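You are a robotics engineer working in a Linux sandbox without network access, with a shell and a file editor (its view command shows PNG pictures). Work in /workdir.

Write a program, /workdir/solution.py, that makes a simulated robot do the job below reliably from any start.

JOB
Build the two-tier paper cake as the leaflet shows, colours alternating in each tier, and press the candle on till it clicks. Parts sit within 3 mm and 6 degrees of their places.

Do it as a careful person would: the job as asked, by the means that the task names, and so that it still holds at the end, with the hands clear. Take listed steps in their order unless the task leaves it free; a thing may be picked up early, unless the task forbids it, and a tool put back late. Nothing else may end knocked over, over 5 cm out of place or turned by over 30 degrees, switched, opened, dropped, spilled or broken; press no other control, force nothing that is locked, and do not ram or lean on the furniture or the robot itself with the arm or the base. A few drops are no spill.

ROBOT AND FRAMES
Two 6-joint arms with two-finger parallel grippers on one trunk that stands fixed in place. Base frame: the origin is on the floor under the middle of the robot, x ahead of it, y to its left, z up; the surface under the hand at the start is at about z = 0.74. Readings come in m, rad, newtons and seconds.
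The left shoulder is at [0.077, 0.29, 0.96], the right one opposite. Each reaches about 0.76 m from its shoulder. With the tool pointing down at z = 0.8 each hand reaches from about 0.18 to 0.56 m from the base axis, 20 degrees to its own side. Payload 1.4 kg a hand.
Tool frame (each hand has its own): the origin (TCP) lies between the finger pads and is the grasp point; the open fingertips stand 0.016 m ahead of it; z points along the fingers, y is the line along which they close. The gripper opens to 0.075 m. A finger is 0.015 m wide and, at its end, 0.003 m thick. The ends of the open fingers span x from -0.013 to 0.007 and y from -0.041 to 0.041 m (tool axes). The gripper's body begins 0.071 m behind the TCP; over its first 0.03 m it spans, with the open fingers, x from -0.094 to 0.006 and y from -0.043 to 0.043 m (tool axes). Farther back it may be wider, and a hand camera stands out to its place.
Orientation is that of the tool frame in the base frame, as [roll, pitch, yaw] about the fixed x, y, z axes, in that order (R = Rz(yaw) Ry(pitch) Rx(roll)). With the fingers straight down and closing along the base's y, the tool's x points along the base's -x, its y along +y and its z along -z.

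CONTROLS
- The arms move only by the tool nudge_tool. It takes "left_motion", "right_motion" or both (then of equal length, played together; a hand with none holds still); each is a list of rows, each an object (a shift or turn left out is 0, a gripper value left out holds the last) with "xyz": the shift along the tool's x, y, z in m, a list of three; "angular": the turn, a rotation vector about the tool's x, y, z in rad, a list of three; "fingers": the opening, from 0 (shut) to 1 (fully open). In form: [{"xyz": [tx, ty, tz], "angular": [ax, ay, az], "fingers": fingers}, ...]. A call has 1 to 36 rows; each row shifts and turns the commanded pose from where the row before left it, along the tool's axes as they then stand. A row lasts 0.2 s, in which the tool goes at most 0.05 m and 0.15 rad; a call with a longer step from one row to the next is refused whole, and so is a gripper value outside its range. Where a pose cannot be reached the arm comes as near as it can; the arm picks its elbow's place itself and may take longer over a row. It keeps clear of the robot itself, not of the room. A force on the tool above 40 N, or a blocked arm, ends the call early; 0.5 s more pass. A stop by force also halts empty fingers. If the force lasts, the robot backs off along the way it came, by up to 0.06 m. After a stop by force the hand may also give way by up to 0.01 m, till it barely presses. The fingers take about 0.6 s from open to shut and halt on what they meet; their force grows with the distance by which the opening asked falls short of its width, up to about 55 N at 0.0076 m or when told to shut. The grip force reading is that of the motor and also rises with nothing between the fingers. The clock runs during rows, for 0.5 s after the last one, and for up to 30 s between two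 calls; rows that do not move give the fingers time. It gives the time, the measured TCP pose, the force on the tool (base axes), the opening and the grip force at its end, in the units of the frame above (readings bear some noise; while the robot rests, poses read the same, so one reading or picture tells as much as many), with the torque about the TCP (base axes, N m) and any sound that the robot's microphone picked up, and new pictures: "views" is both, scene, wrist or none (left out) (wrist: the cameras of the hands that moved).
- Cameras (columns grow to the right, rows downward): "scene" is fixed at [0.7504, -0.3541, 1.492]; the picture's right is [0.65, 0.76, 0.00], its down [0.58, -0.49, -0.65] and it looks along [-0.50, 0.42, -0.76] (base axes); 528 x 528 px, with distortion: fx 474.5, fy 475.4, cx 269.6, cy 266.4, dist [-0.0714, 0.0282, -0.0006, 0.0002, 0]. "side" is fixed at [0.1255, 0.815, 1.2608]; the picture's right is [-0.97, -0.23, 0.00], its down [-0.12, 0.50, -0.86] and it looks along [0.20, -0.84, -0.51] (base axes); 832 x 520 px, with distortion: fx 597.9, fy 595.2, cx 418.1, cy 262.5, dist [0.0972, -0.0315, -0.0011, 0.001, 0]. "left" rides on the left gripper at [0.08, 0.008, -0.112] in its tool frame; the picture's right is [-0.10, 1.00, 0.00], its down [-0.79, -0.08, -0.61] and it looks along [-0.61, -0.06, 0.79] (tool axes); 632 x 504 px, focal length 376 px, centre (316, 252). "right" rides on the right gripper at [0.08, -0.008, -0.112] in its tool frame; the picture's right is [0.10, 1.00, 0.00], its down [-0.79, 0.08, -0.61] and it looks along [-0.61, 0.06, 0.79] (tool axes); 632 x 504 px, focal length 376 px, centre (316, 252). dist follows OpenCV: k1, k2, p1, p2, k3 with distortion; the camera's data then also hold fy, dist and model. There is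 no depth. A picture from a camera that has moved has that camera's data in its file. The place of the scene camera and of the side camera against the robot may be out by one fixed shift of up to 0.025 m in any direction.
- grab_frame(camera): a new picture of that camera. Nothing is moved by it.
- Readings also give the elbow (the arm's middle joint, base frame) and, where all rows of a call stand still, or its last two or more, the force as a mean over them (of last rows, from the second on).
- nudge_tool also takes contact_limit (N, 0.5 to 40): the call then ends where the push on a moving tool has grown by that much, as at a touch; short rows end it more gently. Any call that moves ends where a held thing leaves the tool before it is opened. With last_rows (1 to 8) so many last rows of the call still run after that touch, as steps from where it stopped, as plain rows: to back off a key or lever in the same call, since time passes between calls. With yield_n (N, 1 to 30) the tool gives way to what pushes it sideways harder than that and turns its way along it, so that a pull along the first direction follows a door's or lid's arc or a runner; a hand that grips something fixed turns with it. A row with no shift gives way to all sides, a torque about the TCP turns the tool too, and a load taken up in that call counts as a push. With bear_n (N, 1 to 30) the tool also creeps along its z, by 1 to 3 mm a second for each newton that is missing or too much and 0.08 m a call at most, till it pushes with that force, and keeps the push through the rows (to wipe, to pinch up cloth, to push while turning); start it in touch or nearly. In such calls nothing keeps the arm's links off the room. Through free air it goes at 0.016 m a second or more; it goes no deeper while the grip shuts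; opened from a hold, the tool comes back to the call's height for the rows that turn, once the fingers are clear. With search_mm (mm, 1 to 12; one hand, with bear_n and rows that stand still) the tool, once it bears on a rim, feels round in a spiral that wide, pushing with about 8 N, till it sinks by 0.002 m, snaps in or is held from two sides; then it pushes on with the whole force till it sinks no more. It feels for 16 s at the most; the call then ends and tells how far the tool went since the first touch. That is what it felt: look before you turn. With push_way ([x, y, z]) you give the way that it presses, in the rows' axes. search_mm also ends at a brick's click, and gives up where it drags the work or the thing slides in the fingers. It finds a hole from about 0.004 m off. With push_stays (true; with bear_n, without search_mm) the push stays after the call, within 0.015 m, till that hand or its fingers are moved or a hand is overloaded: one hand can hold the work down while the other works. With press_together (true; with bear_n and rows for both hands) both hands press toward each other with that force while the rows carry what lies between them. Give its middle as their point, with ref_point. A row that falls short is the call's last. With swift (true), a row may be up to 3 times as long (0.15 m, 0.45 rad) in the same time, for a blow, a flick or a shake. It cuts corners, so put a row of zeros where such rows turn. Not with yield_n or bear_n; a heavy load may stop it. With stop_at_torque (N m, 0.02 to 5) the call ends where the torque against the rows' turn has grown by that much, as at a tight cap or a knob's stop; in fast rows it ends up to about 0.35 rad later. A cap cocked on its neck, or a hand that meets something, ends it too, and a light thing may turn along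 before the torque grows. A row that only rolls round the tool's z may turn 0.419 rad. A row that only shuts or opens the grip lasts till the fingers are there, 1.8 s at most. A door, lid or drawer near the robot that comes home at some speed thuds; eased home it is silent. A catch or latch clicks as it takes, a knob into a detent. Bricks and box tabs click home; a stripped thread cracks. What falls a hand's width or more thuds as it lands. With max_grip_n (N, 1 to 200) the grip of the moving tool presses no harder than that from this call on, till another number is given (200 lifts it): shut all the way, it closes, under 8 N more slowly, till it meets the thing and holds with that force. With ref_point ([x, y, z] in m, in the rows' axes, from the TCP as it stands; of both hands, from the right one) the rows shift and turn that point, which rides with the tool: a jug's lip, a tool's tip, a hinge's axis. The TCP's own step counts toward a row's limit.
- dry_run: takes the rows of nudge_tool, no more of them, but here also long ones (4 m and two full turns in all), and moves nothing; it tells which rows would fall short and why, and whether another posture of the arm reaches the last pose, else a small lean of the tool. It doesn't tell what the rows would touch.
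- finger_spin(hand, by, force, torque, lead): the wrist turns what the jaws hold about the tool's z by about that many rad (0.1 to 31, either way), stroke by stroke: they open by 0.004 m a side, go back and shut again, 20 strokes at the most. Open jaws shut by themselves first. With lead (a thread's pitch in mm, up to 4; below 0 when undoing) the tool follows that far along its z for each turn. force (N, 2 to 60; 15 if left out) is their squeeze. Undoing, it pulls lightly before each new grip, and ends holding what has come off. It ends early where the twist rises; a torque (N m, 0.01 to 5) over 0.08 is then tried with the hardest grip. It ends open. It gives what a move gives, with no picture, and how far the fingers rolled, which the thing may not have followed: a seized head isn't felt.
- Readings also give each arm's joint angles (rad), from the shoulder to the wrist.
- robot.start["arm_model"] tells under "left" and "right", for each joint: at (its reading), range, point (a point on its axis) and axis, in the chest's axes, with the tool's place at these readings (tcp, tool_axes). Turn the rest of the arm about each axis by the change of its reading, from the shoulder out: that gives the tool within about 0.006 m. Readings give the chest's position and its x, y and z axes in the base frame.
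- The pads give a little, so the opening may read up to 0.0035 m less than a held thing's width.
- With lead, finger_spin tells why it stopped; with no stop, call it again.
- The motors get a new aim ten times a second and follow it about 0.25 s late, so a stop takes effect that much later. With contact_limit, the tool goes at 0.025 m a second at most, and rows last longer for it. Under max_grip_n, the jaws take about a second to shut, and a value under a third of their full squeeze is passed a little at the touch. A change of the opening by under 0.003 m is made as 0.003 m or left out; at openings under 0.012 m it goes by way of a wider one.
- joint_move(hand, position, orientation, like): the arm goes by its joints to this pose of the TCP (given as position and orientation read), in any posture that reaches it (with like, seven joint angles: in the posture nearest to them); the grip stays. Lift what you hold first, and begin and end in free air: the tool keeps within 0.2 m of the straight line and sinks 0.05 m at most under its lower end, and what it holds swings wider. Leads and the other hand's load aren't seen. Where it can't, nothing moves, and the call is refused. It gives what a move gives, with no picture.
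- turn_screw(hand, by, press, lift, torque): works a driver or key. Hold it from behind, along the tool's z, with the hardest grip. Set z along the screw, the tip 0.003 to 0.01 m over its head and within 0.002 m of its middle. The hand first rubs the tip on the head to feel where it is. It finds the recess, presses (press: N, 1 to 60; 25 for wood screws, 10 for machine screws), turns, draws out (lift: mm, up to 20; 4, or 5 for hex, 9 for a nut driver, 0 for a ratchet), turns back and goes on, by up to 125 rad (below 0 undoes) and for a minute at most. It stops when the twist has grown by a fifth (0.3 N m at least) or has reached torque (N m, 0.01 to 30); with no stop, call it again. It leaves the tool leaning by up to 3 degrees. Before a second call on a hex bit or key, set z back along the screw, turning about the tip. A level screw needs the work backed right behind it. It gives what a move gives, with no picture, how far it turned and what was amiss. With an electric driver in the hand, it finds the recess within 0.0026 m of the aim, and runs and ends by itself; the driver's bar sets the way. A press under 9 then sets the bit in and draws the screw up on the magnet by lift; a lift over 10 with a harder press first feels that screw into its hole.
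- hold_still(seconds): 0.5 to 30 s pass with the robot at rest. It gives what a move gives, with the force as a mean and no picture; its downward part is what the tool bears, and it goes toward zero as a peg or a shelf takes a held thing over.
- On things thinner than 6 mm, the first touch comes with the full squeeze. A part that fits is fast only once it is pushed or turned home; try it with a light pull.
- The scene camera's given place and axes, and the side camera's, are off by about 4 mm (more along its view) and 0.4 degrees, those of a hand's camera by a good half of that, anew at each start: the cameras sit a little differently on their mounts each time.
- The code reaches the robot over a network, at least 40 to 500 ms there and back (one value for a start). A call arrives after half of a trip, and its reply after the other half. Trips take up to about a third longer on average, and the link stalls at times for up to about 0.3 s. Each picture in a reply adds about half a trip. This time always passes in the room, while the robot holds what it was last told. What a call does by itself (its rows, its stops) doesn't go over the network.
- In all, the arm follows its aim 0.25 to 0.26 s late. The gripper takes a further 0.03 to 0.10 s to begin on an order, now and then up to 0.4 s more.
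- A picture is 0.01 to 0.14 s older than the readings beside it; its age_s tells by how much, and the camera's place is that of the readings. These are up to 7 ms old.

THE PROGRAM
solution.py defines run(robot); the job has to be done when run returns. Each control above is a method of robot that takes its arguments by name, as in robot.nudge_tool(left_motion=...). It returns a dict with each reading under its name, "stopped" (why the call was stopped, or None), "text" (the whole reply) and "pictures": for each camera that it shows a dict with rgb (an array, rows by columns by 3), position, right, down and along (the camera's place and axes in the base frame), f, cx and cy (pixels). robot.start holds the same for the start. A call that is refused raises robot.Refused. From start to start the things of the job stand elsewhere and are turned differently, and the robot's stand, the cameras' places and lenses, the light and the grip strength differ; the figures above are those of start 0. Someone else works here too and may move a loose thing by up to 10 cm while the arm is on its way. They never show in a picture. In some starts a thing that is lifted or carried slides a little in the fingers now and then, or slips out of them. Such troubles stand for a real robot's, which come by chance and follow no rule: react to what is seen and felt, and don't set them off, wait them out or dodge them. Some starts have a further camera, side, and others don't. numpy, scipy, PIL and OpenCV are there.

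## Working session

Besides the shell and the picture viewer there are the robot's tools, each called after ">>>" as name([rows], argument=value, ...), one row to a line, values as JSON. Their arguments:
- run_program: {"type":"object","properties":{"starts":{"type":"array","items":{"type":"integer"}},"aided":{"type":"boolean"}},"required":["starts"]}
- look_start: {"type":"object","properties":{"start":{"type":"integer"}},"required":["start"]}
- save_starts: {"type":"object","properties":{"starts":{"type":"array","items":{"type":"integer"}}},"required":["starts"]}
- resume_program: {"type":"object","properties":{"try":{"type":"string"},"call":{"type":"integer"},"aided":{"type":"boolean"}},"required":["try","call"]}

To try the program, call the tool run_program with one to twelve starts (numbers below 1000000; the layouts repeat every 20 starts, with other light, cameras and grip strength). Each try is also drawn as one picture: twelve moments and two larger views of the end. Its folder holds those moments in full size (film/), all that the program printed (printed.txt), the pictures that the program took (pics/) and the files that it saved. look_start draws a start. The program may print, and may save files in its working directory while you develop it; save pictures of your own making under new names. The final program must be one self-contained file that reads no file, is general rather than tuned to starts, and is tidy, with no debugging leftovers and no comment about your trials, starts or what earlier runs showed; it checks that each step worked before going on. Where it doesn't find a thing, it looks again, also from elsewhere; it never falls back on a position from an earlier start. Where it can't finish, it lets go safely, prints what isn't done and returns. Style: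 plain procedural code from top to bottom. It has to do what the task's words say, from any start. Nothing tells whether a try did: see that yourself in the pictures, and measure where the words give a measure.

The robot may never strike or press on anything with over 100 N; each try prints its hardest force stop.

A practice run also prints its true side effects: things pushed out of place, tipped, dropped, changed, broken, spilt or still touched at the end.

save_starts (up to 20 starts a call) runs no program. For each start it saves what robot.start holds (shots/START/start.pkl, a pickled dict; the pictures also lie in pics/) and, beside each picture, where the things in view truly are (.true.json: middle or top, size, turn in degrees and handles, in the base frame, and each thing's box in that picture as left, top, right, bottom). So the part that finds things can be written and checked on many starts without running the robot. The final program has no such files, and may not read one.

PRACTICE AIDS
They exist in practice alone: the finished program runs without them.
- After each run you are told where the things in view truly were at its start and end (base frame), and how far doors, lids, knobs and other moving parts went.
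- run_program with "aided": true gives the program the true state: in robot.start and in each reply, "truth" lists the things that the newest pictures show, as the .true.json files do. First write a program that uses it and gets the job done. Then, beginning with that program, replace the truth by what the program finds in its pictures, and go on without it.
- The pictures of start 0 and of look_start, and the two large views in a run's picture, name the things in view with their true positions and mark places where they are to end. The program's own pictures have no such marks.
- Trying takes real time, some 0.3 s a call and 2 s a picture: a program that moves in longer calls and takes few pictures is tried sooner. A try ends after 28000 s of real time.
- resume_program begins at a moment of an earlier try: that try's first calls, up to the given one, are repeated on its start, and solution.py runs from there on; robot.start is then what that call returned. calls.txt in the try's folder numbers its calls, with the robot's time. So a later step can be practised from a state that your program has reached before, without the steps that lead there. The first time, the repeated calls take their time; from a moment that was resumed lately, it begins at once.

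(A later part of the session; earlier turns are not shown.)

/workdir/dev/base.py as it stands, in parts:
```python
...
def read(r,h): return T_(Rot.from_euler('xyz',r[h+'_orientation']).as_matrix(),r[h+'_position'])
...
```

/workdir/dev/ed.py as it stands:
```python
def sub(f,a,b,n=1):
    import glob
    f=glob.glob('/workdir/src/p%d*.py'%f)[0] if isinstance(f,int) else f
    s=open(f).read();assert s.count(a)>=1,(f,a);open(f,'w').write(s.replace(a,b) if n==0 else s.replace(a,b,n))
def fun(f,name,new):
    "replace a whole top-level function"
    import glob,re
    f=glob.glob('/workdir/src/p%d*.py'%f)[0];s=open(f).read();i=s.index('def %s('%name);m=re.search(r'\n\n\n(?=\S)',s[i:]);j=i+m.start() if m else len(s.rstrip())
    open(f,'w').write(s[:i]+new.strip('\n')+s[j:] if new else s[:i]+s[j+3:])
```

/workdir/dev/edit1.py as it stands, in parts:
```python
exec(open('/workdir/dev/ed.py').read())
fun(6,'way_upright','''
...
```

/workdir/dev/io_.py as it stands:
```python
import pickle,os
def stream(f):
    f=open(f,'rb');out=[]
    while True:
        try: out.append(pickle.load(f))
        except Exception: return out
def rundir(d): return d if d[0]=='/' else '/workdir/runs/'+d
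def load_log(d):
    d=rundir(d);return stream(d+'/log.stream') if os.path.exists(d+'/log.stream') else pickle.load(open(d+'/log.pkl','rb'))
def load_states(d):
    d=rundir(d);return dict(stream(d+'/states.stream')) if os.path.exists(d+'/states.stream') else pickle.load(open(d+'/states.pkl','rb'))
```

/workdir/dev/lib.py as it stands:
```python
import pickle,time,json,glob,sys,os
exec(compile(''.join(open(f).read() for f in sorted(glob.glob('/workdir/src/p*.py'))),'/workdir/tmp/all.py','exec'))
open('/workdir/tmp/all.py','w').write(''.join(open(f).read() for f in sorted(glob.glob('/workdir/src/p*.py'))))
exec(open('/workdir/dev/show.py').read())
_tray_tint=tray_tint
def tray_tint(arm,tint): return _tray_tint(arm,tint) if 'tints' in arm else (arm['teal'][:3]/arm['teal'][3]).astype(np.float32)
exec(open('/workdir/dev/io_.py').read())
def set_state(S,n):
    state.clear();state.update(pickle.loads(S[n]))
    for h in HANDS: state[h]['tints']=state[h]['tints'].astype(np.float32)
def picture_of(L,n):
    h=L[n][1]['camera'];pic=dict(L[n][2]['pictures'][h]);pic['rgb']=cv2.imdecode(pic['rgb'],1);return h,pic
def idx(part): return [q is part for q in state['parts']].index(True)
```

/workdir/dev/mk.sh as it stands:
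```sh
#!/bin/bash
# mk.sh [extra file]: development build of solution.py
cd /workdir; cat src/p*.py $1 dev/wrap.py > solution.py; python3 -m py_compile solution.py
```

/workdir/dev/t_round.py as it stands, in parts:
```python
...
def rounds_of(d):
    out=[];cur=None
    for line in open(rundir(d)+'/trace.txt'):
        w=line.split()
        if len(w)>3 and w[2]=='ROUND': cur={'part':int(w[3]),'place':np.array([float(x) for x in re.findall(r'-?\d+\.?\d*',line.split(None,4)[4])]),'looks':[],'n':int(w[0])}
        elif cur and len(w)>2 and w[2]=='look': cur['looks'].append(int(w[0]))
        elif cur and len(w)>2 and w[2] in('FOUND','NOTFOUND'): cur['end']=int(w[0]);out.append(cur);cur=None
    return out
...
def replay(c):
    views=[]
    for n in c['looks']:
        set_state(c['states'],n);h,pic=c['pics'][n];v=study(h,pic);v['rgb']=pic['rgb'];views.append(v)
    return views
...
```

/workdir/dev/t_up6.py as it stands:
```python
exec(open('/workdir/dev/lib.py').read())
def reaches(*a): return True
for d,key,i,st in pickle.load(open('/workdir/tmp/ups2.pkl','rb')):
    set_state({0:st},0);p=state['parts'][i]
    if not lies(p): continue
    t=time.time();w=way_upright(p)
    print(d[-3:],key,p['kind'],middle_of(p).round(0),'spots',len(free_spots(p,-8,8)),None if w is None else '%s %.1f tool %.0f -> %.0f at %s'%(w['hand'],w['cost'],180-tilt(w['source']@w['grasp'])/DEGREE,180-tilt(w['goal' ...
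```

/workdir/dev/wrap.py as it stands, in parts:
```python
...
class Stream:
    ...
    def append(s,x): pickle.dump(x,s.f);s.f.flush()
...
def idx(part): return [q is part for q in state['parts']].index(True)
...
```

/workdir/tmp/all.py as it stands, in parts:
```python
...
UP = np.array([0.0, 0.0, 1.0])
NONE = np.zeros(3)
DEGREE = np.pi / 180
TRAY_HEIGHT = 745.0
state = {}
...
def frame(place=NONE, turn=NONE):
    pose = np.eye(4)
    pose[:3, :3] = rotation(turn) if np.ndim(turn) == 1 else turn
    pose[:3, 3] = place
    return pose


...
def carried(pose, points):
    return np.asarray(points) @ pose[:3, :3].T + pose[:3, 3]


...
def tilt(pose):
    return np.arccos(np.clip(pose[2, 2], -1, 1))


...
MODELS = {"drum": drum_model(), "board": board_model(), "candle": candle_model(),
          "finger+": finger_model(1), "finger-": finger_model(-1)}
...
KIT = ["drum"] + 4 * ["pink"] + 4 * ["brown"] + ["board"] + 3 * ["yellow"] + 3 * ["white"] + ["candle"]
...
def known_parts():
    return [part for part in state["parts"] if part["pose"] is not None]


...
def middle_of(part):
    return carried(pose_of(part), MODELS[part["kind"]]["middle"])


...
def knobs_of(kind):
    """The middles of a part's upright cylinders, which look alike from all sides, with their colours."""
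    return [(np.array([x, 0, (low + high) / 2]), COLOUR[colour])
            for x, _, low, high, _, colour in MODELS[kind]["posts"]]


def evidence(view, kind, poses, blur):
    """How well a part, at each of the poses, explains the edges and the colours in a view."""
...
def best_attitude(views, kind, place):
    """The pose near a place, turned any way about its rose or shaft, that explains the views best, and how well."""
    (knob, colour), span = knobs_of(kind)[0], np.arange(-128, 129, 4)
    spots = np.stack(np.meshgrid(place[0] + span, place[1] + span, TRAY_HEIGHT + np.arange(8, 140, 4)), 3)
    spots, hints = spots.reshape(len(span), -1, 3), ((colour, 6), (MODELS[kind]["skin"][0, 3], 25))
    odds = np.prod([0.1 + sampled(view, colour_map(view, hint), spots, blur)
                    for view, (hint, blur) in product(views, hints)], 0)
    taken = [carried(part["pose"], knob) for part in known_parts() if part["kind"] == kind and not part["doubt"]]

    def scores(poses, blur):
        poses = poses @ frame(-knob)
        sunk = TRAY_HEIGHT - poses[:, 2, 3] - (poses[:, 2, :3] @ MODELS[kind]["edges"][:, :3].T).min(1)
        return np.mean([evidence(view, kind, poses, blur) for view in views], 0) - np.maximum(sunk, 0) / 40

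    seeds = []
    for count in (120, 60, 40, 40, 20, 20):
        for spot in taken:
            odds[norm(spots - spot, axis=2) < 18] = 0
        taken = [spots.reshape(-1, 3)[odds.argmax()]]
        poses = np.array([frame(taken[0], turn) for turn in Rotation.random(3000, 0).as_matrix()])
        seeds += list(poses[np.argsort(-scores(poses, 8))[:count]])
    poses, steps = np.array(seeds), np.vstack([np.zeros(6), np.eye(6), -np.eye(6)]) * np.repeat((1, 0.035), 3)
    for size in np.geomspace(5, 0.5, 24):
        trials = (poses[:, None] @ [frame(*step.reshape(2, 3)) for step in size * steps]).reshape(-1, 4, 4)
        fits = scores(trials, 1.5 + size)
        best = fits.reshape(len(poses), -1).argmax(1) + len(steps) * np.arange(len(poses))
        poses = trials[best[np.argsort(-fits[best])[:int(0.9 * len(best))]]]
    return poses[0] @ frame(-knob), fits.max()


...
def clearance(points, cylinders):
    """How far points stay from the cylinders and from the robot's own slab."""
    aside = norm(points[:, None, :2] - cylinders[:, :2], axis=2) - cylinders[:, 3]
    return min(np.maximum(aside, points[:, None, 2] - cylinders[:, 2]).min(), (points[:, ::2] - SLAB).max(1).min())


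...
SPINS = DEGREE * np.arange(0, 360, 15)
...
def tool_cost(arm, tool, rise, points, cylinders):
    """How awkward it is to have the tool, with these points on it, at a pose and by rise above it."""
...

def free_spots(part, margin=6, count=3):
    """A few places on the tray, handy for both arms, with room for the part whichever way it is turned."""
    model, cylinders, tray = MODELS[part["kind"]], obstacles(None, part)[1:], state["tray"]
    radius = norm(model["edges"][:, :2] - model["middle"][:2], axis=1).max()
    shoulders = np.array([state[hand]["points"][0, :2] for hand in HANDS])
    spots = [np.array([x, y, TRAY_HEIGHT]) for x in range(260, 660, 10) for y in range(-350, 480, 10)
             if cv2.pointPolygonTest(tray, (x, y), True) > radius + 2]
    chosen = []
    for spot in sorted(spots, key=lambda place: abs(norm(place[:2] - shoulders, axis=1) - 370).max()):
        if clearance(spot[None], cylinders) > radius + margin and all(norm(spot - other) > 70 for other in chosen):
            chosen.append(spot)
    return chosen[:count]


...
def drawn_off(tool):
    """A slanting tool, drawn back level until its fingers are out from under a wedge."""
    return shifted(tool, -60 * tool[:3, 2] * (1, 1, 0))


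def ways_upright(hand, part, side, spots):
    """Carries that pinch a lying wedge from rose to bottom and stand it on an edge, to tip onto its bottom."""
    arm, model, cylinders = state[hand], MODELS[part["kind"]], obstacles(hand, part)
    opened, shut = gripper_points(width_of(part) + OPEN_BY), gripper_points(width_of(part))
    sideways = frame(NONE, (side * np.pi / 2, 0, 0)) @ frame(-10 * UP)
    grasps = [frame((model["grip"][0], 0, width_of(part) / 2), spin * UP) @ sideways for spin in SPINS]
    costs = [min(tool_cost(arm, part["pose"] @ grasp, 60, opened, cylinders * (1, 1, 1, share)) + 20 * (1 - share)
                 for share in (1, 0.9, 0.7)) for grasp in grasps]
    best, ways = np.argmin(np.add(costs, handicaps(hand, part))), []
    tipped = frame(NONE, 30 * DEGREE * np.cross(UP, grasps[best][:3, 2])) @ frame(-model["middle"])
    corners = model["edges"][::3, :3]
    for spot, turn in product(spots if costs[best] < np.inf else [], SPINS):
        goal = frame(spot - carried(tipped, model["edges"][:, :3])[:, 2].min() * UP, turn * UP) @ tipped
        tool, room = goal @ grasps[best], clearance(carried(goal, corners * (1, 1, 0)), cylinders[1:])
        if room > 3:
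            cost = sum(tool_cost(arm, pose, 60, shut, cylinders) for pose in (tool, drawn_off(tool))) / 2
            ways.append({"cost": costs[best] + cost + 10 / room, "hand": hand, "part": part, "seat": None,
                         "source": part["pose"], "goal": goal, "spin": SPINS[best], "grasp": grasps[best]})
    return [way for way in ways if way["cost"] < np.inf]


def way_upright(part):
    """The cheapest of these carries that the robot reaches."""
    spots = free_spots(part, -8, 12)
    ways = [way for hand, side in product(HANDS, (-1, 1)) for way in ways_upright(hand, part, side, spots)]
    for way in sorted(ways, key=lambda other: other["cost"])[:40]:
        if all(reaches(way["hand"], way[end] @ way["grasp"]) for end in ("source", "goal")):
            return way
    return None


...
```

```bash
cd /workdir && python3 - <<'EOF'
exec(open('/workdir/dev/ed.py').read())
sub(6,'def free_spots(part, margin=6, count=3):','def free_spots(part, margin=6, count=3, apart=70):')
sub(6,'all(norm(spot - other) > 70 for other in chosen)','all(norm(spot - other) > apart for other in chosen)')
sub(6,'free_spots(part, -8, 12)','free_spots(part, -8, 50, 28)')
sub(6,'''    tipped = frame(NONE, 30 * DEGREE * np.cross(UP, grasps[best][:3, 2])) @ frame(-model["middle"])
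    corners = model["edges"][::3, :3]
    for spot, turn in product(spots if costs[best] < np.inf else [], SPINS):
        goal = frame(spot - carried(tipped, model["edges"][:, :3])[:, 2].min() * UP, turn * UP) @ tipped
        tool, room = goal @ grasps[best], clearance(carried(goal, corners * (1, 1, 0)), cylinders[1:])
        if room > 3:
            cost = sum(tool_cost(arm, pose, 60, shut, cylinders) for pose in (tool, drawn_off(tool))) / 2
            ways.append({"cost": costs[best] + cost + 10 / room, "hand": hand, "part": part, "seat": None,
                         "source": part["pose"], "goal": goal, "spin": SPINS[best], "grasp": grasps[best]})
''','''    grasp, points = grasps[best], model["edges"][:, :3]
    for spot, turn, tip in product(spots if costs[best] < np.inf else [], SPINS, (0.52, 0.66)):
        tipped = frame(NONE, tip * np.cross(UP, grasp[:3, 2])) @ frame(-model["middle"])
        goal = frame(spot - carried(tipped, points)[:, 2].min() * UP, turn * UP) @ tipped
        room = clearance(carried(goal, points[::3] * (1, 1, 0)), cylinders[1:])
        if room > 3:
            cost = sum(tool_cost(arm, tool, 60, shut, cylinders) for tool in (goal @ grasp, drawn_off(goal @ grasp)))
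            ways.append({"cost": costs[best] + cost / 2 + 10 / room + 15 * tip, "hand": hand, "part": part,
                         "seat": None, "source": part["pose"], "goal": goal, "spin": SPINS[best], "grasp": grasp})
''')
sub(4,'''    taken = [carried(part["pose"], knob) for part in known_parts() if part["kind"] == kind and not part["doubt"]]

    def scores(poses, blur):
        poses = poses @ frame(-knob)
        sunk = TRAY_HEIGHT - poses[:, 2, 3] - (poses[:, 2, :3] @ MODELS[kind]["edges"][:, :3].T).min(1)
        return np.mean([evidence(view, kind, poses, blur) for view in views], 0) - np.maximum(sunk, 0) / 40
''','''    others = [part for part in known_parts() if not part["doubt"]]
    taken = [carried(part["pose"], knob) for part in others if part["kind"] == kind]
    middles = np.array([middle_of(part) for part in others]).reshape(-1, 1, 3)

    def scores(poses, blur):
        poses = poses @ frame(-knob)
        sunk = TRAY_HEIGHT - poses[:, 2, 3] - (poses[:, 2, :3] @ model["edges"][:, :3].T).min(1)
        apart = norm((poses @ frame(model["middle"]))[:, :3, 3] - middles, axis=2).min(0, initial=np.inf)
        clash = np.maximum(sunk, 0) / 40 + np.maximum(1 - apart / (0.75 * model["size"]), 0)
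        return np.mean([evidence(view, kind, poses, blur) for view in views], 0) - clash
''')
sub(4,'''    (knob, colour), span = knobs_of(kind)[0], np.arange(-128, 129, 4)
''','''    model, (knob, colour), span = MODELS[kind], knobs_of(kind)[0], np.arange(-128, 129, 4)
''')
sub(4,'(MODELS[kind]["skin"][0, 3], 25)','(model["skin"][0, 3], 25)')
EOF
OMP_NUM_THREADS=1 python3 dev/t_up6.py | cut -c1-110 & cat dev/t_round.py dev/t_r1.py | cut -c1-200; wait
```

```text
# t_round.py : replay look_round offline -> views saved; overlay of best attitudes
exec(open('/workdir/dev/lib.py').read())
import re
def rounds_of(d):
    out=[];cur=None
    for line in open(rundir(d)+'/trace.txt'):
        w=line.split()
        if len(w)>3 and w[2]=='ROUND': cur={'part':int(w[3]),'place':np.array([float(x) for x in re.findall(r'-?\d+\.?\d*',line.split(None,4)[4])]),'looks':[],'n':int(w[0])}
        elif cur and len(w)>2 and w[2]=='look': cur['looks'].append(int(w[0]))
        elif cur and len(w)>2 and w[2] in('FOUND','NOTFOUND'): cur['end']=int(w[0]);out.append(cur);cur=None
    return out
def cases(prefix):
    C=[]
    for d in sorted(glob.glob('/workdir/runs/%s*'%prefix)):
        L=load_log(d);S=load_states(d);seen=set()
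        for r in rounds_of(d):
            if len(r['looks'])<2: continue
            kind=KIT[r['part']]
            T=[t for n in r['looks'] for t in L[n][2].get('truth',[]) if kind in t['name'] and norm(np.array(t['centre'])[:2]*1e3-r['place'][:2])<45 and (t['tilt']>9 or t['foot_top_z'][0]>0.755)]
            if kind=='candle': continue
            if T and r['part'] not in seen:
                seen.add(r['part']);C.append({**r,'run':d[-12:],'truth':T[-1],'states':{n:S[n] for n in r['looks']},'pics':{n:picture_of(L,n) for n in r['looks']}})
    return C
def replay(c):
    views=[]
    for n in c['looks']:
        set_state(c['states'],n);h,pic=c['pics'][n];v=study(h,pic);v['rgb']=pic['rgb'];views.append(v)
    return views
def overlay(view,part,poses,k=1):
    im=np.ascontiguousarray(view['rgb'][:,:,::-1]).copy();old=part['pose']
    for pose,col in zip(poses,[(0,255,0),(0,0,255),(255,0,0)]):
        part['pose']=pose;px=outline(view,part)[1]
        for u in px: cv2.circle(im,tuple(int(v) for v in np.rint(u*16)),14,col,-1,cv2.LINE_AA,4)
    part['pose']=old;return im
if __name__=='__main__' and sys.argv[1:2]==['collect']:
    C=sum((cases(p) for p in sys.argv[3:]),[]);pickle.dump(C,open(sys.argv[2],'wb'));print([(c['run'],c['n'],KIT[c['part']],c['truth']['tilt']) for c in C])
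exec(open('/workdir/dev/t_round.py').read())
rows=[]
for c in pickle.load(open(sys.argv[1],'rb')):
    views=replay(c);part=state['parts'][c['part']];t=time.time();kind=part['kind']
    A,f=best_attitude(views,kind,np.array(c['truth']['centre'])*1e3+(20,-20,0))
    print(c['run'],kind,'truth tilt',c['truth']['tilt'],'yaw',c['truth']['yaw'],'found',int(tilt(A)/DEGREE),int(heading(A)/DEGREE),'score %.2f'%f,'%.0f s'%(time.time()-t),
          '' if 'pose' not in c else 'off %.0f deg, true score %.2f'%(turn_between(kind,A,c['pose'])/DEGREE,np.mean([evidence(v,kind,c['pose'][None],2) for v in views])))
    row=[]
    for v in views:
        im=overlay(v,part,[A]);place=np.array(c['truth']['centre'])*1e3
        u=np.clip(project(v,place).astype(int),120,v['size']-120);crop=lambda a:a[u[1]-120:u[1]+120,u[0]-120:u[0]+120]
        row+=[crop(im)]
    while len(row)<4: row.append(row[0]*0)
    rows.append(np.hstack(row[:4]))
if len(rows)%2: rows.append(rows[0]*0)
cv2.imwrite('/workdir/tmp/m.png',np.vstack([np.hstack(rows[i:i+2]) for i in range(0,len(rows),2)]))
346 plan164 pink [490. -21. 781.] spots 8 left 11.9 tool 30 -> 60 at [463. 462. 798.] 4 s
346 plan197 pink [554. 446. 764.] spots 8 left 11.7 tool 8 -> 60 at [479. 423. 787.] 3 s
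346 plan366 pink [528. 443. 763.] spots 8 left 11.6 tool 22 -> 60 at [476. 460. 789.] 4 s
347 plan135 pink [531. 178. 764.] spots 8 left 17.2 tool 8 -> 60 at [438. 438. 789.] 1 s
348 plan675 white [411. 262. 766.] spots 8 left 11.1 tool 1 -> 60 at [ 404. -144.  781.] 7 s
349 plan469 pink [528. 288. 783.] spots 8 None 0 s
350 plan155 pink [461.  -4. 764.] spots 8 left 17.4 tool 7 -> 60 at [388. 409. 787.] 3 s
351 plan173 pink [389. 195. 783.] spots 6 left 11.7 tool 12 -> 60 at [285. 318. 782.] 1 s
351 plan566 yellow [374. 174. 761.] spots 8 left 16.0 tool 29 -> 60 at [267. 232. 782.] 6 s
352 plan142 pink [520. 445. 764.] spots 8 left 11.1 tool 7 -> 60 at [467. 451. 787.] 3 s
352 plan313 brown [489. 393. 781.] spots 8 left 11.0 tool 9 -> 60 at [358. 433. 782.] 4 s
353 plan170 pink [583. -87. 763.] spots 8 right 13.0 tool 38 -> 60 at [439. 223. 789.] 1 s
353 plan360 brown [601. 381. 763.] spots 8 left 11.4 tool 23 -> 60 at [412. 407. 795.] 4 s
353 plan384 brown [432. 415. 764.] spots 8 left 11.0 tool 7 -> 60 at [409. 416. 787.] 4 s
353 plan568 yellow [583. 299. 766.] spots 8 left 11.5 tool 24 -> 60 at [417. 270. 780.] 4 s
346 plan168 pink [481. -11. 766.] spots 8 None 0 s
347 plan147 pink [532. 177. 762.] spots 8 left 17.2 tool 8 -> 60 at [448. 438. 789.] 2 s
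347 plan321 brown [464. 344. 762.] spots 8 left 11.0 tool 10 -> 60 at [398. 408. 789.] 4 s
349 plan242 pink [409. 245. 764.] spots 8 left 11.8 tool 8 -> 60 at [ 319. -136.  787.] 2 s
350 plan220 pink [454.   1. 765.] spots 8 left 12.5 tool 8 -> 60 at [379. 423. 787.] 4 s
350 plan637 yellow [ 438. -161.  763.] spots 8 right 13.6 tool 18 -> 60 at [ 406. -143.  778.] 4 s
351 plan176 pink [388. 197. 782.] spots 6 left 11.7 tool 12 -> 60 at [285. 318. 782.] 2 s
351 plan569 yellow [ 343. -271.  761.] spots 8 right 11.1 tool 1 -> 60 at [ 396. -197.  778.] 6 s
354 plan147 pink [531. 375. 775.] spots 8 None 0 s
354 plan363 brown [389. 322. 782.] spots 8 left 11.0 tool 12 -> 60 at [412. 385. 782.] 4 s
354 plan578 yellow [430. -44. 761.] spots 8 left 11.0 tool 1 -> 60 at [380. 278. 778.] 10 s
355 plan107 pink [440.  59. 778.] spots 6 None 0 s
356 plan313 brown [424. 438. 761.] spots 8 left 11.0 tool 7 -> 60 at [332. 426. 789.] 4 s
```

```bash
cd /workdir && cat > dev/t_r2.py <<'EOF'
exec(open('/workdir/dev/t_round.py').read().split("if __name__")[0])
for run,end in [a.split('@') for a in sys.argv[1:]]:
    d=glob.glob('/workdir/runs/'+run)[0];L=load_log(d);S=load_states(d)
    r=[r for r in rounds_of(d) if r['end']==int(end)][0]
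    c={**r,'states':{n:S[n] for n in r['looks']},'pics':{n:picture_of(L,n) for n in r['looks']}}
    views=replay(c);kind=KIT[r['part']];A,f=best_attitude(views,kind,r['place'])
    T=[(np.round(np.array(t['centre'])*1e3),t['tilt']) for t in L[r['looks'][-1]][2].get('truth',[]) if kind in t['name'] and t['tilt']>9]
    print(run,end,kind,'place',r['place'].round(0),'found',carried(A,MODELS[kind]['middle']).round(0),'tilt %.0f score %.2f'%(tilt(A)/DEGREE,f),'true',T,'doubted',[idx(p) for p in state['parts'] if p['doubt']],flush=True)
    del L,S
EOF
(OMP_NUM_THREADS=1 python3 dev/t_r2.py 043*349@84 043*350@146 043*355@107 & OMP_NUM_THREADS=1 python3 dev/t_r2.py 041*346@460 041*349@91 041*346@197; wait)
```

```text
043*349 84 pink place [380. 235. 765.] found [405. 245. 766.] tilt 85 score 0.66 true [(array([403., 252., 763.]), 90)] doubted [1]
041*346 460 brown place [513. 257. 765.] found [487. 256. 782.] tilt 91 score 0.73 true [(array([495., 256., 781.]), 90)] doubted [5]
041*349 91 pink place [489. 323. 765.] found [520. 287. 784.] tilt 85 score 0.64 true [(array([518., 284., 781.]), 90)] doubted [3]
043*350 146 pink place [443. -32. 765.] found [454.   1. 765.] tilt 87 score 0.71 true [(array([452.,   8., 765.]), 86)] doubted [2, 14]
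041*346 197 pink place [522. 444. 765.] found [554. 446. 764.] tilt 90 score 0.67 true [(array([584., 440., 763.]), 90)] doubted [2]
043*355 107 pink place [398. 156. 765.] found [403. 169. 770.] tilt 116 score 0.49 true [(array([412., 180., 766.]), 110)] doubted [1]
```

```bash
cd /workdir && bash dev/mk.sh dev/x_toss.py && cp -r src tmp/src_v11a && rm -rf runs/0[0-2]*/log.stream runs/0[0-2]*/pics runs/03[0-5]*/pics; du -sh runs
```

```text
39G	runs
```

>>> run_program(starts=[349,350,355,357,358,359,372,373], aided=true)

```text
start 349: the program ran to its end; ended at 1874 s after 970 calls; force stops 0; side effects: none; picture: runs/044_start349/film.png
truly, at the start (base frame, m): gold cake drum middle [0.438, -0.029, 0.804], turned -88.0 degrees; large pink cake wedge middle [0.313, 0.135, 0.772], turned 2.0 degrees; large brown cake wedge middle [0.314, 0.215, 0.772], turned -178.0 degrees; large pink cake wedge middle [0.408, 0.218, 0.772], turned 2.0 degrees; large brown cake wedge middle [0.308, 0.295, 0.772], turned 2.0 degrees; large pink cake wedge middle [0.409, 0.298, 0.772], turned -178.0 degrees; large brown cake wedge middle [0.414, 0.138, 0.772], turned -178.0 degrees; large pink cake wedge middle [0.509, 0.142, 0.772], turned 2.0 degrees; large brown cake wedge middle [0.51, 0.222, 0.772], turned -178.0 degrees; small tier board middle [0.496, -0.327, 0.778], turned -88.0 degrees; small yellow cake wedge middle [0.321, -0.205, 0.768], turned 11.0 degrees; small white cake wedge middle [0.324, -0.285, 0.768], turned -5.0 degrees; small yellow cake wedge middle [0.391, -0.202, 0.768], turned -9.0 degrees; small white cake wedge middle [0.327, -0.365, 0.768], turned 8.0 degrees; small yellow cake wedge middle [0.397, -0.363, 0.768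], turned 14.0 degrees; small white cake wedge middle [0.394, -0.282, 0.768], turned -2.0 degrees
truly, at the end (base frame, m): gold cake drum middle [0.438, -0.029, 0.804], turned -88.0 degrees; large pink cake wedge middle [0.488, -0.025, 0.784], turned 3.0 degrees; large brown cake wedge middle [0.401, 0.006, 0.784], turned 138.0 degrees; large pink cake wedge middle [0.435, 0.021, 0.784], turned 93.0 degrees; large brown cake wedge middle [0.471, 0.008, 0.784], turned 48.0 degrees; large pink cake wedge middle [0.389, -0.031, 0.784], turned -177.0 degrees; large brown cake wedge middle [0.475, -0.061, 0.784], turned -42.0 degrees; large pink cake wedge middle [0.441, -0.078, 0.784], turned -87.0 degrees; large brown cake wedge middle [0.405, -0.065, 0.784], turned -132.0 degrees; small tier board middle [0.438, -0.029, 0.823], turned -15.0 degrees; small yellow cake wedge middle [0.41, -0.015, 0.824], turned 153.0 degrees; small white cake wedge middle [0.412, -0.047, 0.824], turned -147.0 degrees; small yellow cake wedge middle [0.44, -0.06, 0.824], turned -87.0 degrees; small white cake wedge middle [0.436, 0.001, 0.824], turned 93.0 degrees; small yellow cake wedge middle [0.465, -0.012, 0.824], turned 34.0 degrees; small white cake wedge middle [0.466, -0.042, 0.824], turned -26.0 degrees
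the pink part slipped out of the fingers
the pink part slipped out of the fingers
the pink part slipped out of the fingers
the pink part slipped out of the fingers
tossed brown
tossed white
The cake is built and the candle is on.
calls 970 cpu 222 MB 256

start 350: the program ran to its end; ended at 1816 s after 895 calls; force stops 0; side effects: none; picture: runs/044_start350/film.png
truly, at the start (base frame, m): gold cake drum middle [0.385, 0.097, 0.804], turned -90.0 degrees; large pink cake wedge middle [0.266, 0.265, 0.772], turned 0.0 degrees; large brown cake wedge middle [0.269, 0.345, 0.772], turned 180.0 degrees; large pink cake wedge middle [0.364, 0.345, 0.772], turned 0.0 degrees; large brown cake wedge middle [0.266, 0.425, 0.772], turned 0.0 degrees; large pink cake wedge middle [0.367, 0.425, 0.772], turned 180.0 degrees; large brown cake wedge middle [0.367, 0.265, 0.772], turned 180.0 degrees; large pink cake wedge middle [0.462, 0.264, 0.772], turned 0.0 degrees; large brown cake wedge middle [0.465, 0.344, 0.772], turned 180.0 degrees; small tier board middle [0.431, -0.204, 0.778], turned -90.0 degrees; small yellow cake wedge middle [0.261, -0.075, 0.768], turned 9.0 degrees; small white cake wedge middle [0.261, -0.155, 0.768], turned -7.0 degrees; small yellow cake wedge middle [0.331, -0.075, 0.768], turned -11.0 degrees; small white cake wedge middle [0.26, -0.235, 0.768], turned 6.0 degrees; small yellow cake wedge middle [0.331, -0.236, 0.768], turned 12.0 degrees; small white cake wedge middle [0.331, -0.155, 0.768], turned -4.0 degrees
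truly, at the end (base frame, m): gold cake drum middle [0.385, 0.097, 0.804], turned -90.0 degrees; large pink cake wedge middle [0.385, 0.147, 0.784], turned 90.0 degrees; large brown cake wedge middle [0.419, 0.062, 0.784], turned -45.0 degrees; large pink cake wedge middle [0.384, 0.048, 0.784], turned -90.0 degrees; large brown cake wedge middle [0.419, 0.132, 0.784], turned 45.0 degrees; large pink cake wedge middle [0.335, 0.098, 0.784], turned 180.0 degrees; large brown cake wedge middle [0.35, 0.131, 0.784], turned 135.0 degrees; large pink cake wedge middle [0.434, 0.097, 0.784], turned 0.0 degrees; large brown cake wedge middle [0.349, 0.062, 0.784], turned -135.0 degrees; small tier board middle [0.385, 0.097, 0.823], turned 1.0 degrees; small yellow cake wedge middle [0.413, 0.112, 0.824], turned 28.0 degrees; small white cake wedge middle [0.412, 0.08, 0.824], turned -31.0 degrees; small yellow cake wedge middle [0.358, 0.113, 0.824], turned 149.0 degrees; small white cake wedge middle [0.359, 0.081, 0.824], turned -151.0 degrees; small yellow cake wedge middle [0.386, 0.064, 0.824], turned -90.0 degrees; small white cake wedge middle [0.385, 0.127, 0.824], turned 88.0 degrees
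tossed pink
tossed brown
tossed yellow
The cake is built and the candle is on.
calls 895 cpu 220 MB 257

start 355: the program ran to its end; ended at 1700 s after 848 calls; force stops 0; side effects: none; picture: runs/044_start355/film.png
truly, at the start (base frame, m): gold cake drum middle [0.493, 0.062, 0.804], turned -91.0 degrees; large pink cake wedge middle [0.375, 0.231, 0.772], turned -1.0 degrees; large brown cake wedge middle [0.379, 0.311, 0.772], turned 179.0 degrees; large pink cake wedge middle [0.474, 0.311, 0.772], turned -1.0 degrees; large brown cake wedge middle [0.376, 0.391, 0.772], turned -1.0 degrees; large pink cake wedge middle [0.477, 0.39, 0.772], turned 179.0 degrees; large brown cake wedge middle [0.476, 0.23, 0.772], turned 179.0 degrees; large pink cake wedge middle [0.571, 0.23, 0.772], turned -1.0 degrees; large brown cake wedge middle [0.575, 0.31, 0.772], turned 179.0 degrees; small tier board middle [0.559, -0.225, 0.778], turned -71.0 degrees; small yellow cake wedge middle [0.369, -0.109, 0.768], turned 8.0 degrees; small white cake wedge middle [0.368, -0.188, 0.768], turned -8.0 degrees; small yellow cake wedge middle [0.439, -0.109, 0.768], turned -12.0 degrees; small white cake wedge middle [0.367, -0.269, 0.768], turned 5.0 degrees; small yellow cake wedge middle [0.437, -0.27, 0.768], turned 11.0 degrees; small white cake wedge middle [0.438, -0.189, 0.768], turned -5.0 degrees
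truly, at the end (base frame, m): gold cake drum middle [0.493, 0.062, 0.804], turned -91.0 degrees; large pink cake wedge middle [0.542, 0.061, 0.784], turned -1.0 degrees; large brown cake wedge middle [0.457, 0.098, 0.784], turned 135.0 degrees; large pink cake wedge middle [0.492, 0.113, 0.784], turned 89.0 degrees; large brown cake wedge middle [0.528, 0.097, 0.784], turned 44.0 degrees; large pink cake wedge middle [0.442, 0.063, 0.784], turned 179.0 degrees; large brown cake wedge middle [0.526, 0.027, 0.784], turned -46.0 degrees; large pink cake wedge middle [0.492, 0.013, 0.784], turned -91.0 degrees; large brown cake wedge middle [0.457, 0.028, 0.784], turned -136.0 degrees; small tier board middle [0.493, 0.062, 0.823], turned -25.0 degrees; small yellow cake wedge middle [0.465, 0.077, 0.824], turned 148.0 degrees; small white cake wedge middle [0.494, 0.093, 0.824], turned 89.0 degrees; small yellow cake wedge middle [0.52, 0.077, 0.824], turned 29.0 degrees; small white cake wedge middle [0.465, 0.047, 0.824], turned -152.0 degrees; small yellow cake wedge middle [0.492, 0.03, 0.824], turned -89.0 degrees; small white cake wedge middle [0.519, 0.046, 0.824], turned -29.0 degrees
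tossed pink
tossed brown
the brown part slipped out of the fingers
tossed yellow
The cake is built and the candle is on.
calls 848 cpu 186 MB 260

start 357: the program ran to its end; ended at 1971 s after 857 calls; force stops 0; side effects: none; picture: runs/044_start357/film.png
truly, at the start (base frame, m): gold cake drum middle [0.4, 0.119, 0.804], turned -92.0 degrees; large pink cake wedge middle [0.285, 0.291, 0.772], turned -2.0 degrees; large brown cake wedge middle [0.291, 0.371, 0.772], turned 178.0 degrees; large pink cake wedge middle [0.386, 0.368, 0.772], turned -2.0 degrees; large brown cake wedge middle [0.291, 0.451, 0.772], turned -2.0 degrees; large pink cake wedge middle [0.392, 0.448, 0.772], turned 178.0 degrees; large brown cake wedge middle [0.387, 0.288, 0.772], turned 178.0 degrees; large pink cake wedge middle [0.481, 0.285, 0.772], turned -2.0 degrees; large brown cake wedge middle [0.487, 0.364, 0.772], turned 178.0 degrees; small tier board middle [0.465, -0.207, 0.778], turned 68.0 degrees; small yellow cake wedge middle [0.271, -0.049, 0.768], turned 7.0 degrees; small white cake wedge middle [0.269, -0.128, 0.768], turned -9.0 degrees; small yellow cake wedge middle [0.341, -0.051, 0.768], turned -13.0 degrees; small white cake wedge middle [0.266, -0.209, 0.768], turned 4.0 degrees; small yellow cake wedge middle [0.336, -0.212, 0.768], turned 10.0 degrees; small white cake wedge middle [0.339, -0.131, 0.768], turned -6.0 degrees
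truly, at the end (base frame, m): gold cake drum middle [0.4, 0.119, 0.804], turned -92.0 degrees; large pink cake wedge middle [0.351, 0.12, 0.784], turned 179.0 degrees; large brown cake wedge middle [0.435, 0.153, 0.784], turned 44.0 degrees; large pink cake wedge middle [0.399, 0.07, 0.784], turned -91.0 degrees; large brown cake wedge middle [0.365, 0.085, 0.784], turned -136.0 degrees; large pink cake wedge middle [0.4, 0.169, 0.784], turned 89.0 degrees; large brown cake wedge middle [0.434, 0.083, 0.784], turned -46.0 degrees; large pink cake wedge middle [0.449, 0.118, 0.784], turned -1.0 degrees; large brown cake wedge middle [0.365, 0.155, 0.784], turned 134.0 degrees; small tier board middle [0.4, 0.119, 0.823], turned 159.0 degrees; small yellow cake wedge middle [0.427, 0.134, 0.824], turned 29.0 degrees; small white cake wedge middle [0.269, -0.128, 0.768], turned -9.0 degrees; small yellow cake wedge middle [0.373, 0.136, 0.824], turned 148.0 degrees; small white cake wedge middle [0.266, -0.209, 0.768], turned 4.0 degrees; small yellow cake wedge middle [0.398, 0.089, 0.824], turned -92.0 degrees; small white cake wedge middle [0.339, -0.131, 0.768], turned -6.0 degrees
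tossed pink
the pink part slipped out of the fingers
tossed brown
tossed yellow
the yellow part slipped out of the fingers
Not done, as the yellow part was not found. Not on the cake: yellow, white, white, white, candle.
calls 857 cpu 227 MB 248

start 358: the program ran to its end; ended at 1466 s after 624 calls; force stops 0; side effects: none; picture: runs/044_start358/film.png
truly, at the start (base frame, m): gold cake drum middle [0.388, 0.093, 0.804], turned -88.0 degrees; large pink cake wedge middle [0.261, 0.256, 0.772], turned 2.0 degrees; large brown cake wedge middle [0.261, 0.336, 0.772], turned -178.0 degrees; large pink cake wedge middle [0.356, 0.34, 0.772], turned 2.0 degrees; large brown cake wedge middle [0.255, 0.416, 0.772], turned 2.0 degrees; large pink cake wedge middle [0.356, 0.42, 0.772], turned -178.0 degrees; large brown cake wedge middle [0.363, 0.261, 0.772], turned -178.0 degrees; large pink cake wedge middle [0.457, 0.265, 0.772], turned 2.0 degrees; large brown cake wedge middle [0.457, 0.345, 0.772], turned -178.0 degrees; small tier board middle [0.449, -0.204, 0.778], turned -88.0 degrees; small yellow cake wedge middle [0.273, -0.084, 0.768], turned 11.0 degrees; small white cake wedge middle [0.276, -0.163, 0.768], turned -5.0 degrees; small yellow cake wedge middle [0.343, -0.08, 0.768], turned -9.0 degrees; small white cake wedge middle [0.279, -0.244, 0.768], turned 8.0 degrees; small yellow cake wedge middle [0.349, -0.241, 0.768], turned 14.0 degrees; small white cake wedge middle [0.346, -0.16, 0.768], turned -2.0 degrees
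truly, at the end (base frame, m): gold cake drum middle [0.388, 0.093, 0.804], turned -88.0 degrees; large pink cake wedge middle [0.437, 0.095, 0.784], turned 2.0 degrees; large brown cake wedge middle [0.352, 0.126, 0.784], turned 138.0 degrees; large pink cake wedge middle [0.386, 0.143, 0.784], turned 93.0 degrees; large brown cake wedge middle [0.421, 0.129, 0.784], turned 47.0 degrees; large pink cake wedge middle [0.339, 0.091, 0.784], turned -177.0 degrees; large brown cake wedge middle [0.424, 0.06, 0.784], turned -43.0 degrees; large pink cake wedge middle [0.391, 0.044, 0.784], turned -88.0 degrees; large brown cake wedge middle [0.355, 0.056, 0.784], turned -132.0 degrees; small tier board middle [0.388, 0.094, 0.823], turned -12.0 degrees; small yellow cake wedge middle [0.389, 0.062, 0.824], turned -87.0 degrees; small white cake wedge middle [0.276, -0.163, 0.768], turned -5.0 degrees; small yellow cake wedge middle [0.414, 0.111, 0.824], turned 33.0 degrees; small white cake wedge middle [0.279, -0.244, 0.768], turned 8.0 degrees; small yellow cake wedge middle [0.432, -0.119, 0.76], turned 179.0 degrees; small white cake wedge middle [0.346, -0.161, 0.768], turned -2.0 degrees
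tossed pink
tossed brown
tossed yellow
Not done, as the yellow part could not be set in its place. Not on the cake: yellow, white, white, white, candle.
calls 624 cpu 197 MB 258

start 359: the program ran to its end; ended at 2131 s after 846 calls; force stops 0; side effects: none; picture: runs/044_start359/film.png
truly, at the start (base frame, m): gold cake drum middle [0.512, 0.069, 0.804], turned 102.0 degrees; large pink cake wedge middle [0.436, 0.242, 0.772], turned -2.0 degrees; large brown cake wedge middle [0.442, 0.322, 0.772], turned 178.0 degrees; large pink cake wedge middle [0.537, 0.318, 0.772], turned -2.0 degrees; large brown cake wedge middle [0.442, 0.402, 0.772], turned -2.0 degrees; large pink cake wedge middle [0.543, 0.398, 0.772], turned 178.0 degrees; large brown cake wedge middle [0.537, 0.238, 0.772], turned 178.0 degrees; large pink cake wedge middle [0.632, 0.235, 0.772], turned -2.0 degrees; large brown cake wedge middle [0.638, 0.315, 0.772], turned 178.0 degrees; small tier board middle [0.587, -0.232, 0.778], turned -92.0 degrees; small yellow cake wedge middle [0.42, -0.098, 0.768], turned 7.0 degrees; small white cake wedge middle [0.418, -0.178, 0.768], turned -9.0 degrees; small yellow cake wedge middle [0.49, -0.1, 0.768], turned -13.0 degrees; small white cake wedge middle [0.415, -0.258, 0.768], turned 4.0 degrees; small yellow cake wedge middle [0.485, -0.261, 0.768], turned 10.0 degrees; small white cake wedge middle [0.488, -0.18, 0.768], turned -6.0 degrees
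truly, at the end (base frame, m): gold cake drum middle [0.513, 0.069, 0.804], turned 102.0 degrees; large pink cake wedge middle [0.51, 0.019, 0.784], turned -92.0 degrees; large brown cake wedge middle [0.545, 0.033, 0.784], turned -47.0 degrees; large pink cake wedge middle [0.463, 0.071, 0.784], turned 177.0 degrees; large brown cake wedge middle [0.548, 0.103, 0.784], turned 44.0 degrees; large pink cake wedge middle [0.513, 0.119, 0.784], turned 88.0 degrees; large brown cake wedge middle [0.479, 0.106, 0.784], turned 133.0 degrees; large pink cake wedge middle [0.562, 0.068, 0.784], turned -2.0 degrees; large brown cake wedge middle [0.476, 0.035, 0.784], turned -138.0 degrees; small tier board middle [0.512, 0.07, 0.823], turned -45.0 degrees; small yellow cake wedge middle [0.539, 0.086, 0.824], turned 32.0 degrees; small white cake wedge middle [0.512, 0.101, 0.824], turned 90.0 degrees; small yellow cake wedge middle [0.512, 0.037, 0.824], turned -90.0 degrees; small white cake wedge middle [0.484, 0.054, 0.824], turned -150.0 degrees; small yellow cake wedge middle [0.485, 0.087, 0.824], turned 150.0 degrees; small white cake wedge middle [0.538, 0.054, 0.824], turned -29.0 degrees
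tossed pink
tossed brown
tossed yellow
The cake is built and the candle is on.
calls 846 cpu 177 MB 263

start 372: the program ran to its end; ended at 696 s after 260 calls; force stops 0; side effects: none; picture: runs/044_start372/film.png
truly, at the start (base frame, m): gold cake drum middle [0.447, 0.093, 0.804], turned -90.0 degrees; large pink cake wedge middle [0.327, 0.261, 0.772], turned 0.0 degrees; large brown cake wedge middle [0.33, 0.341, 0.772], turned -180.0 degrees; large pink cake wedge middle [0.425, 0.341, 0.772], turned 0.0 degrees; large brown cake wedge middle [0.327, 0.421, 0.772], turned 0.0 degrees; large pink cake wedge middle [0.428, 0.421, 0.772], turned -180.0 degrees; large brown cake wedge middle [0.428, 0.261, 0.772], turned -180.0 degrees; large pink cake wedge middle [0.523, 0.261, 0.772], turned 0.0 degrees; large brown cake wedge middle [0.526, 0.341, 0.772], turned -180.0 degrees; small tier board middle [0.519, -0.245, 0.777], turned -32.0 degrees; small yellow cake wedge middle [0.325, -0.08, 0.768], turned 9.0 degrees; small white cake wedge middle [0.325, -0.159, 0.768], turned -7.0 degrees; small yellow cake wedge middle [0.395, -0.079, 0.768], turned -11.0 degrees; small white cake wedge middle [0.326, -0.24, 0.768], turned 6.0 degrees; small yellow cake wedge middle [0.396, -0.24, 0.768], turned 12.0 degrees; small white cake wedge middle [0.395, -0.159, 0.768], turned -4.0 degrees
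truly, at the end (base frame, m): gold cake drum middle [0.447, 0.093, 0.804], turned -90.0 degrees; large pink cake wedge middle [0.499, -0.048, 0.766], turned 119.0 degrees; large brown cake wedge middle [0.33, 0.341, 0.772], turned -180.0 degrees; large pink cake wedge middle [0.447, 0.044, 0.784], turned -91.0 degrees; large brown cake wedge middle [0.327, 0.421, 0.772], turned 0.0 degrees; large pink cake wedge middle [0.449, 0.142, 0.784], turned 89.0 degrees; large brown cake wedge middle [0.428, 0.261, 0.772], turned -180.0 degrees; large pink cake wedge middle [0.398, 0.094, 0.784], turned -179.0 degrees; large brown cake wedge middle [0.526, 0.341, 0.772], turned -180.0 degrees; small tier board middle [0.519, -0.245, 0.777], turned -32.0 degrees; small yellow cake wedge middle [0.325, -0.08, 0.768], turned 9.0 degrees; small white cake wedge middle [0.325, -0.159, 0.768], turned -7.0 degrees; small yellow cake wedge middle [0.395, -0.079, 0.768], turned -11.0 degrees; small white cake wedge middle [0.326, -0.24, 0.768], turned 6.0 degrees; small yellow cake wedge middle [0.396, -0.24, 0.768], turned 12.0 degrees; small white cake wedge middle [0.395, -0.159, 0.768], turned -4.0 degrees
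tossed pink
Not done, as the pink part could not be set in its place. Not on the cake: pink, brown, brown, brown, brown, board, yellow, yellow, yellow, white, white, white, candle.
calls 260 cpu 146 MB 274

start 373: the program ran to its end; ended at 1912 s after 876 calls; force stops 0; side effects: none; picture: runs/044_start373/film.png
truly, at the start (base frame, m): gold cake drum middle [0.55, 0.11, 0.804], turned -90.0 degrees; large pink cake wedge middle [0.43, 0.278, 0.772], turned 0.0 degrees; large brown cake wedge middle [0.434, 0.358, 0.772], turned -180.0 degrees; large pink cake wedge middle [0.528, 0.358, 0.772], turned 0.0 degrees; large brown cake wedge middle [0.43, 0.438, 0.772], turned 0.0 degrees; large pink cake wedge middle [0.532, 0.438, 0.772], turned -180.0 degrees; large brown cake wedge middle [0.532, 0.278, 0.772], turned -180.0 degrees; large pink cake wedge middle [0.626, 0.278, 0.772], turned 0.0 degrees; large brown cake wedge middle [0.63, 0.358, 0.772], turned 180.0 degrees; small tier board middle [0.622, -0.194, 0.778], turned 171.0 degrees; small yellow cake wedge middle [0.427, -0.062, 0.768], turned 9.0 degrees; small white cake wedge middle [0.427, -0.142, 0.768], turned -7.0 degrees; small yellow cake wedge middle [0.497, -0.061, 0.768], turned -11.0 degrees; small white cake wedge middle [0.427, -0.222, 0.768], turned 6.0 degrees; small yellow cake wedge middle [0.495, -0.178, 0.768], turned -148.0 degrees; small white cake wedge middle [0.657, -0.073, 0.768], turned 1.0 degrees
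truly, at the end (base frame, m): gold cake drum middle [0.55, 0.11, 0.804], turned -90.0 degrees; large pink cake wedge middle [0.55, 0.16, 0.784], turned 90.0 degrees; large brown cake wedge middle [0.515, 0.146, 0.784], turned 135.0 degrees; large pink cake wedge middle [0.5, 0.111, 0.784], turned 178.0 degrees; large brown cake wedge middle [0.585, 0.145, 0.784], turned 45.0 degrees; large pink cake wedge middle [0.548, 0.06, 0.784], turned -91.0 degrees; large brown cake wedge middle [0.584, 0.075, 0.784], turned -46.0 degrees; large pink cake wedge middle [0.6, 0.11, 0.784], turned -1.0 degrees; large brown cake wedge middle [0.513, 0.075, 0.784], turned -136.0 degrees; small tier board middle [0.55, 0.11, 0.823], turned -115.0 degrees; small yellow cake wedge middle [0.524, 0.127, 0.824], turned 147.0 degrees; small white cake wedge middle [0.577, 0.094, 0.824], turned -32.0 degrees; small yellow cake wedge middle [0.578, 0.125, 0.824], turned 27.0 degrees; small white cake wedge middle [0.523, 0.095, 0.824], turned -154.0 degrees; small yellow cake wedge middle [0.548, 0.077, 0.824], turned -94.0 degrees; small white cake wedge middle [0.552, 0.141, 0.824], turned 87.0 degrees
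tossed pink
the brown part slipped out of the fingers
tossed brown
tossed white
The cake is built and the candle is on.
calls 876 cpu 247 MB 257
```

```bash
cd /workdir; python3 dev/t_toss.py 044_start357 2>&1 | cut -c1-130 | tail -22; python3 dev/t_toss.py 044_start349 2>&1 | grep -v ATTI | cut -c1-130 | head -24; python3 dev/t_toss.py 044_start358 2>&1 | cut -c1-130 | tail -4;  python3 dev/t_toss.py 044_start372 2>&1 | cut -c1-130 | tail -4
```

```text
== 044_start357
52 119.5 TOSS pink 4 [440. 430. 811.] tilt 44  
89 198.1 !! nudge_tool stopped in row 9 (left hand): the held thing left the tool; the commanded pose is now the measured one ['st
312 656.5 TOSS brown 7 [400. 278. 817.] tilt 63  
326 698.9 ATTITUDE score 0.75  
326 698.9 FOUND None [395. 335. 782.] tilt 90 down [1. 0.07 0. ] cpu 8.5  TRUE bro [383 337 781] t90
326 698.9 UPRIGHT 7 left cost 11.0 tool 4 at [337. 370. 787.]  
342 754.6 UPRIGHTED True gap 68.6  
448 981.2 PICK False gap 34.7 0.1  
465 1020.9 TOSS yellow 10 [382. 344. 784.] tilt 62  
481 1063.9 ATTITUDE score 0.85  
481 1063.9 FOUND None [379. 326. 761.] tilt 89 down [-0.5 -0.87 -0.02] cpu 6.9  TRUE tie [400 119 823] t0 yel [368 319 760] t90
557 1227.8 UPRIGHT 10 left cost 11.1 tool 1 at [252. 224. 745.]  
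574 1268.7 UPRIGHTED True gap 61.1  
640 1397.3 !! nudge_tool stopped in row 6 (left hand): the held thing left the tool; the commanded pose is now the measured one ['
654 1436.1 ATTITUDE score 0.56  
654 1436.1 NOTFOUND None cpu 7.7 [430.32 134.1  760.85] TRUE tie [400 119 823] t0 yel [427 134 824] t0 yel [373 136 824] t0 yel [3
718 1587.4 ATTITUDE score 0.54  
718 1587.4 NOTFOUND None cpu 7.3 [430.32 134.1  760.85] TRUE tie [400 119 823] t0 yel [427 134 824] t0 yel [373 136 824] t0 yel [3
726 1618.2 ATTITUDE score 0.55  
791 1794.2 ATTITUDE score 0.54  
799 1825.6 ATTITUDE score 0.54  
== 044_start349
71 147.1 !! nudge_tool stopped in row 7 (left hand): the held thing left the tool; the commanded pose is now the measured one ['st
161 319.4 !! nudge_tool stopped in row 7 (right hand): the held thing left the tool; the commanded pose is now the measured one ['
214 422.8 !! nudge_tool stopped in row 10 (right hand): the held thing left the tool; the commanded pose is now the measured one [
236 472.1 FOUND None [313. 33. 764.] tilt 91 down [-0.38 -0.92 0.01] cpu 8.0  TRUE pin [306  31 763] t90
275 539.6 UPRIGHT 3 left cost 12.5 tool 22 at [409. 283. 761.]  
295 586.4 UPRIGHTED True gap 68.8  
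301 604.1 FOUND 0.74 [445. 319. 765.] tilt 0 down [ 0. -0. -1.] cpu 1.5  TRUE pin [438 321 775] t12
337 667.8 !! nudge_tool stopped in row 9 (left hand): the held thing left the tool; the commanded pose is now the measured one ['s
462 906.9 TOSS brown 5 [421. 161. 816.] tilt 50  
763 1455.9 TOSS white 15 [374. 199. 788.] tilt 52  
782 1499.8 FOUND None [345. 233. 765.] tilt 89 down [ 1. -0.09 -0.03] cpu 7.0  TRUE tie [438 -29 823] t0 yel [410 -16 824] t0 yel 
841 1608.1 UPRIGHT 15 left cost 11.1 tool 5 at [331. 254. 771.]  
858 1662.5 UPRIGHTED True gap 61.1  
959 1847.6 !! nudge_tool None ['heard: snap']  
560 1249.5 UPRIGHT 11 None  
570 1282.8 ATTITUDE score 0.81  
570 1282.8 FOUND None [ 436. -126. 761.] tilt 89 down [-0.5 -0.87 -0.02] cpu 6.3  TRUE tie [388  94 823] t0 yel [389  62 824] t0 y
570 1282.8 UPRIGHT 11 None  
225 571.6 ATTITUDE score 0.91  
225 571.6 FOUND None [505. -47. 766.] tilt 91 down [-0.34 0.94 0.01] cpu 9.9  TRUE pin [499 -48 766] t90
225 571.6 UPRIGHT 2 None  
235 607.0 ATTITUDE score 0.91  
```

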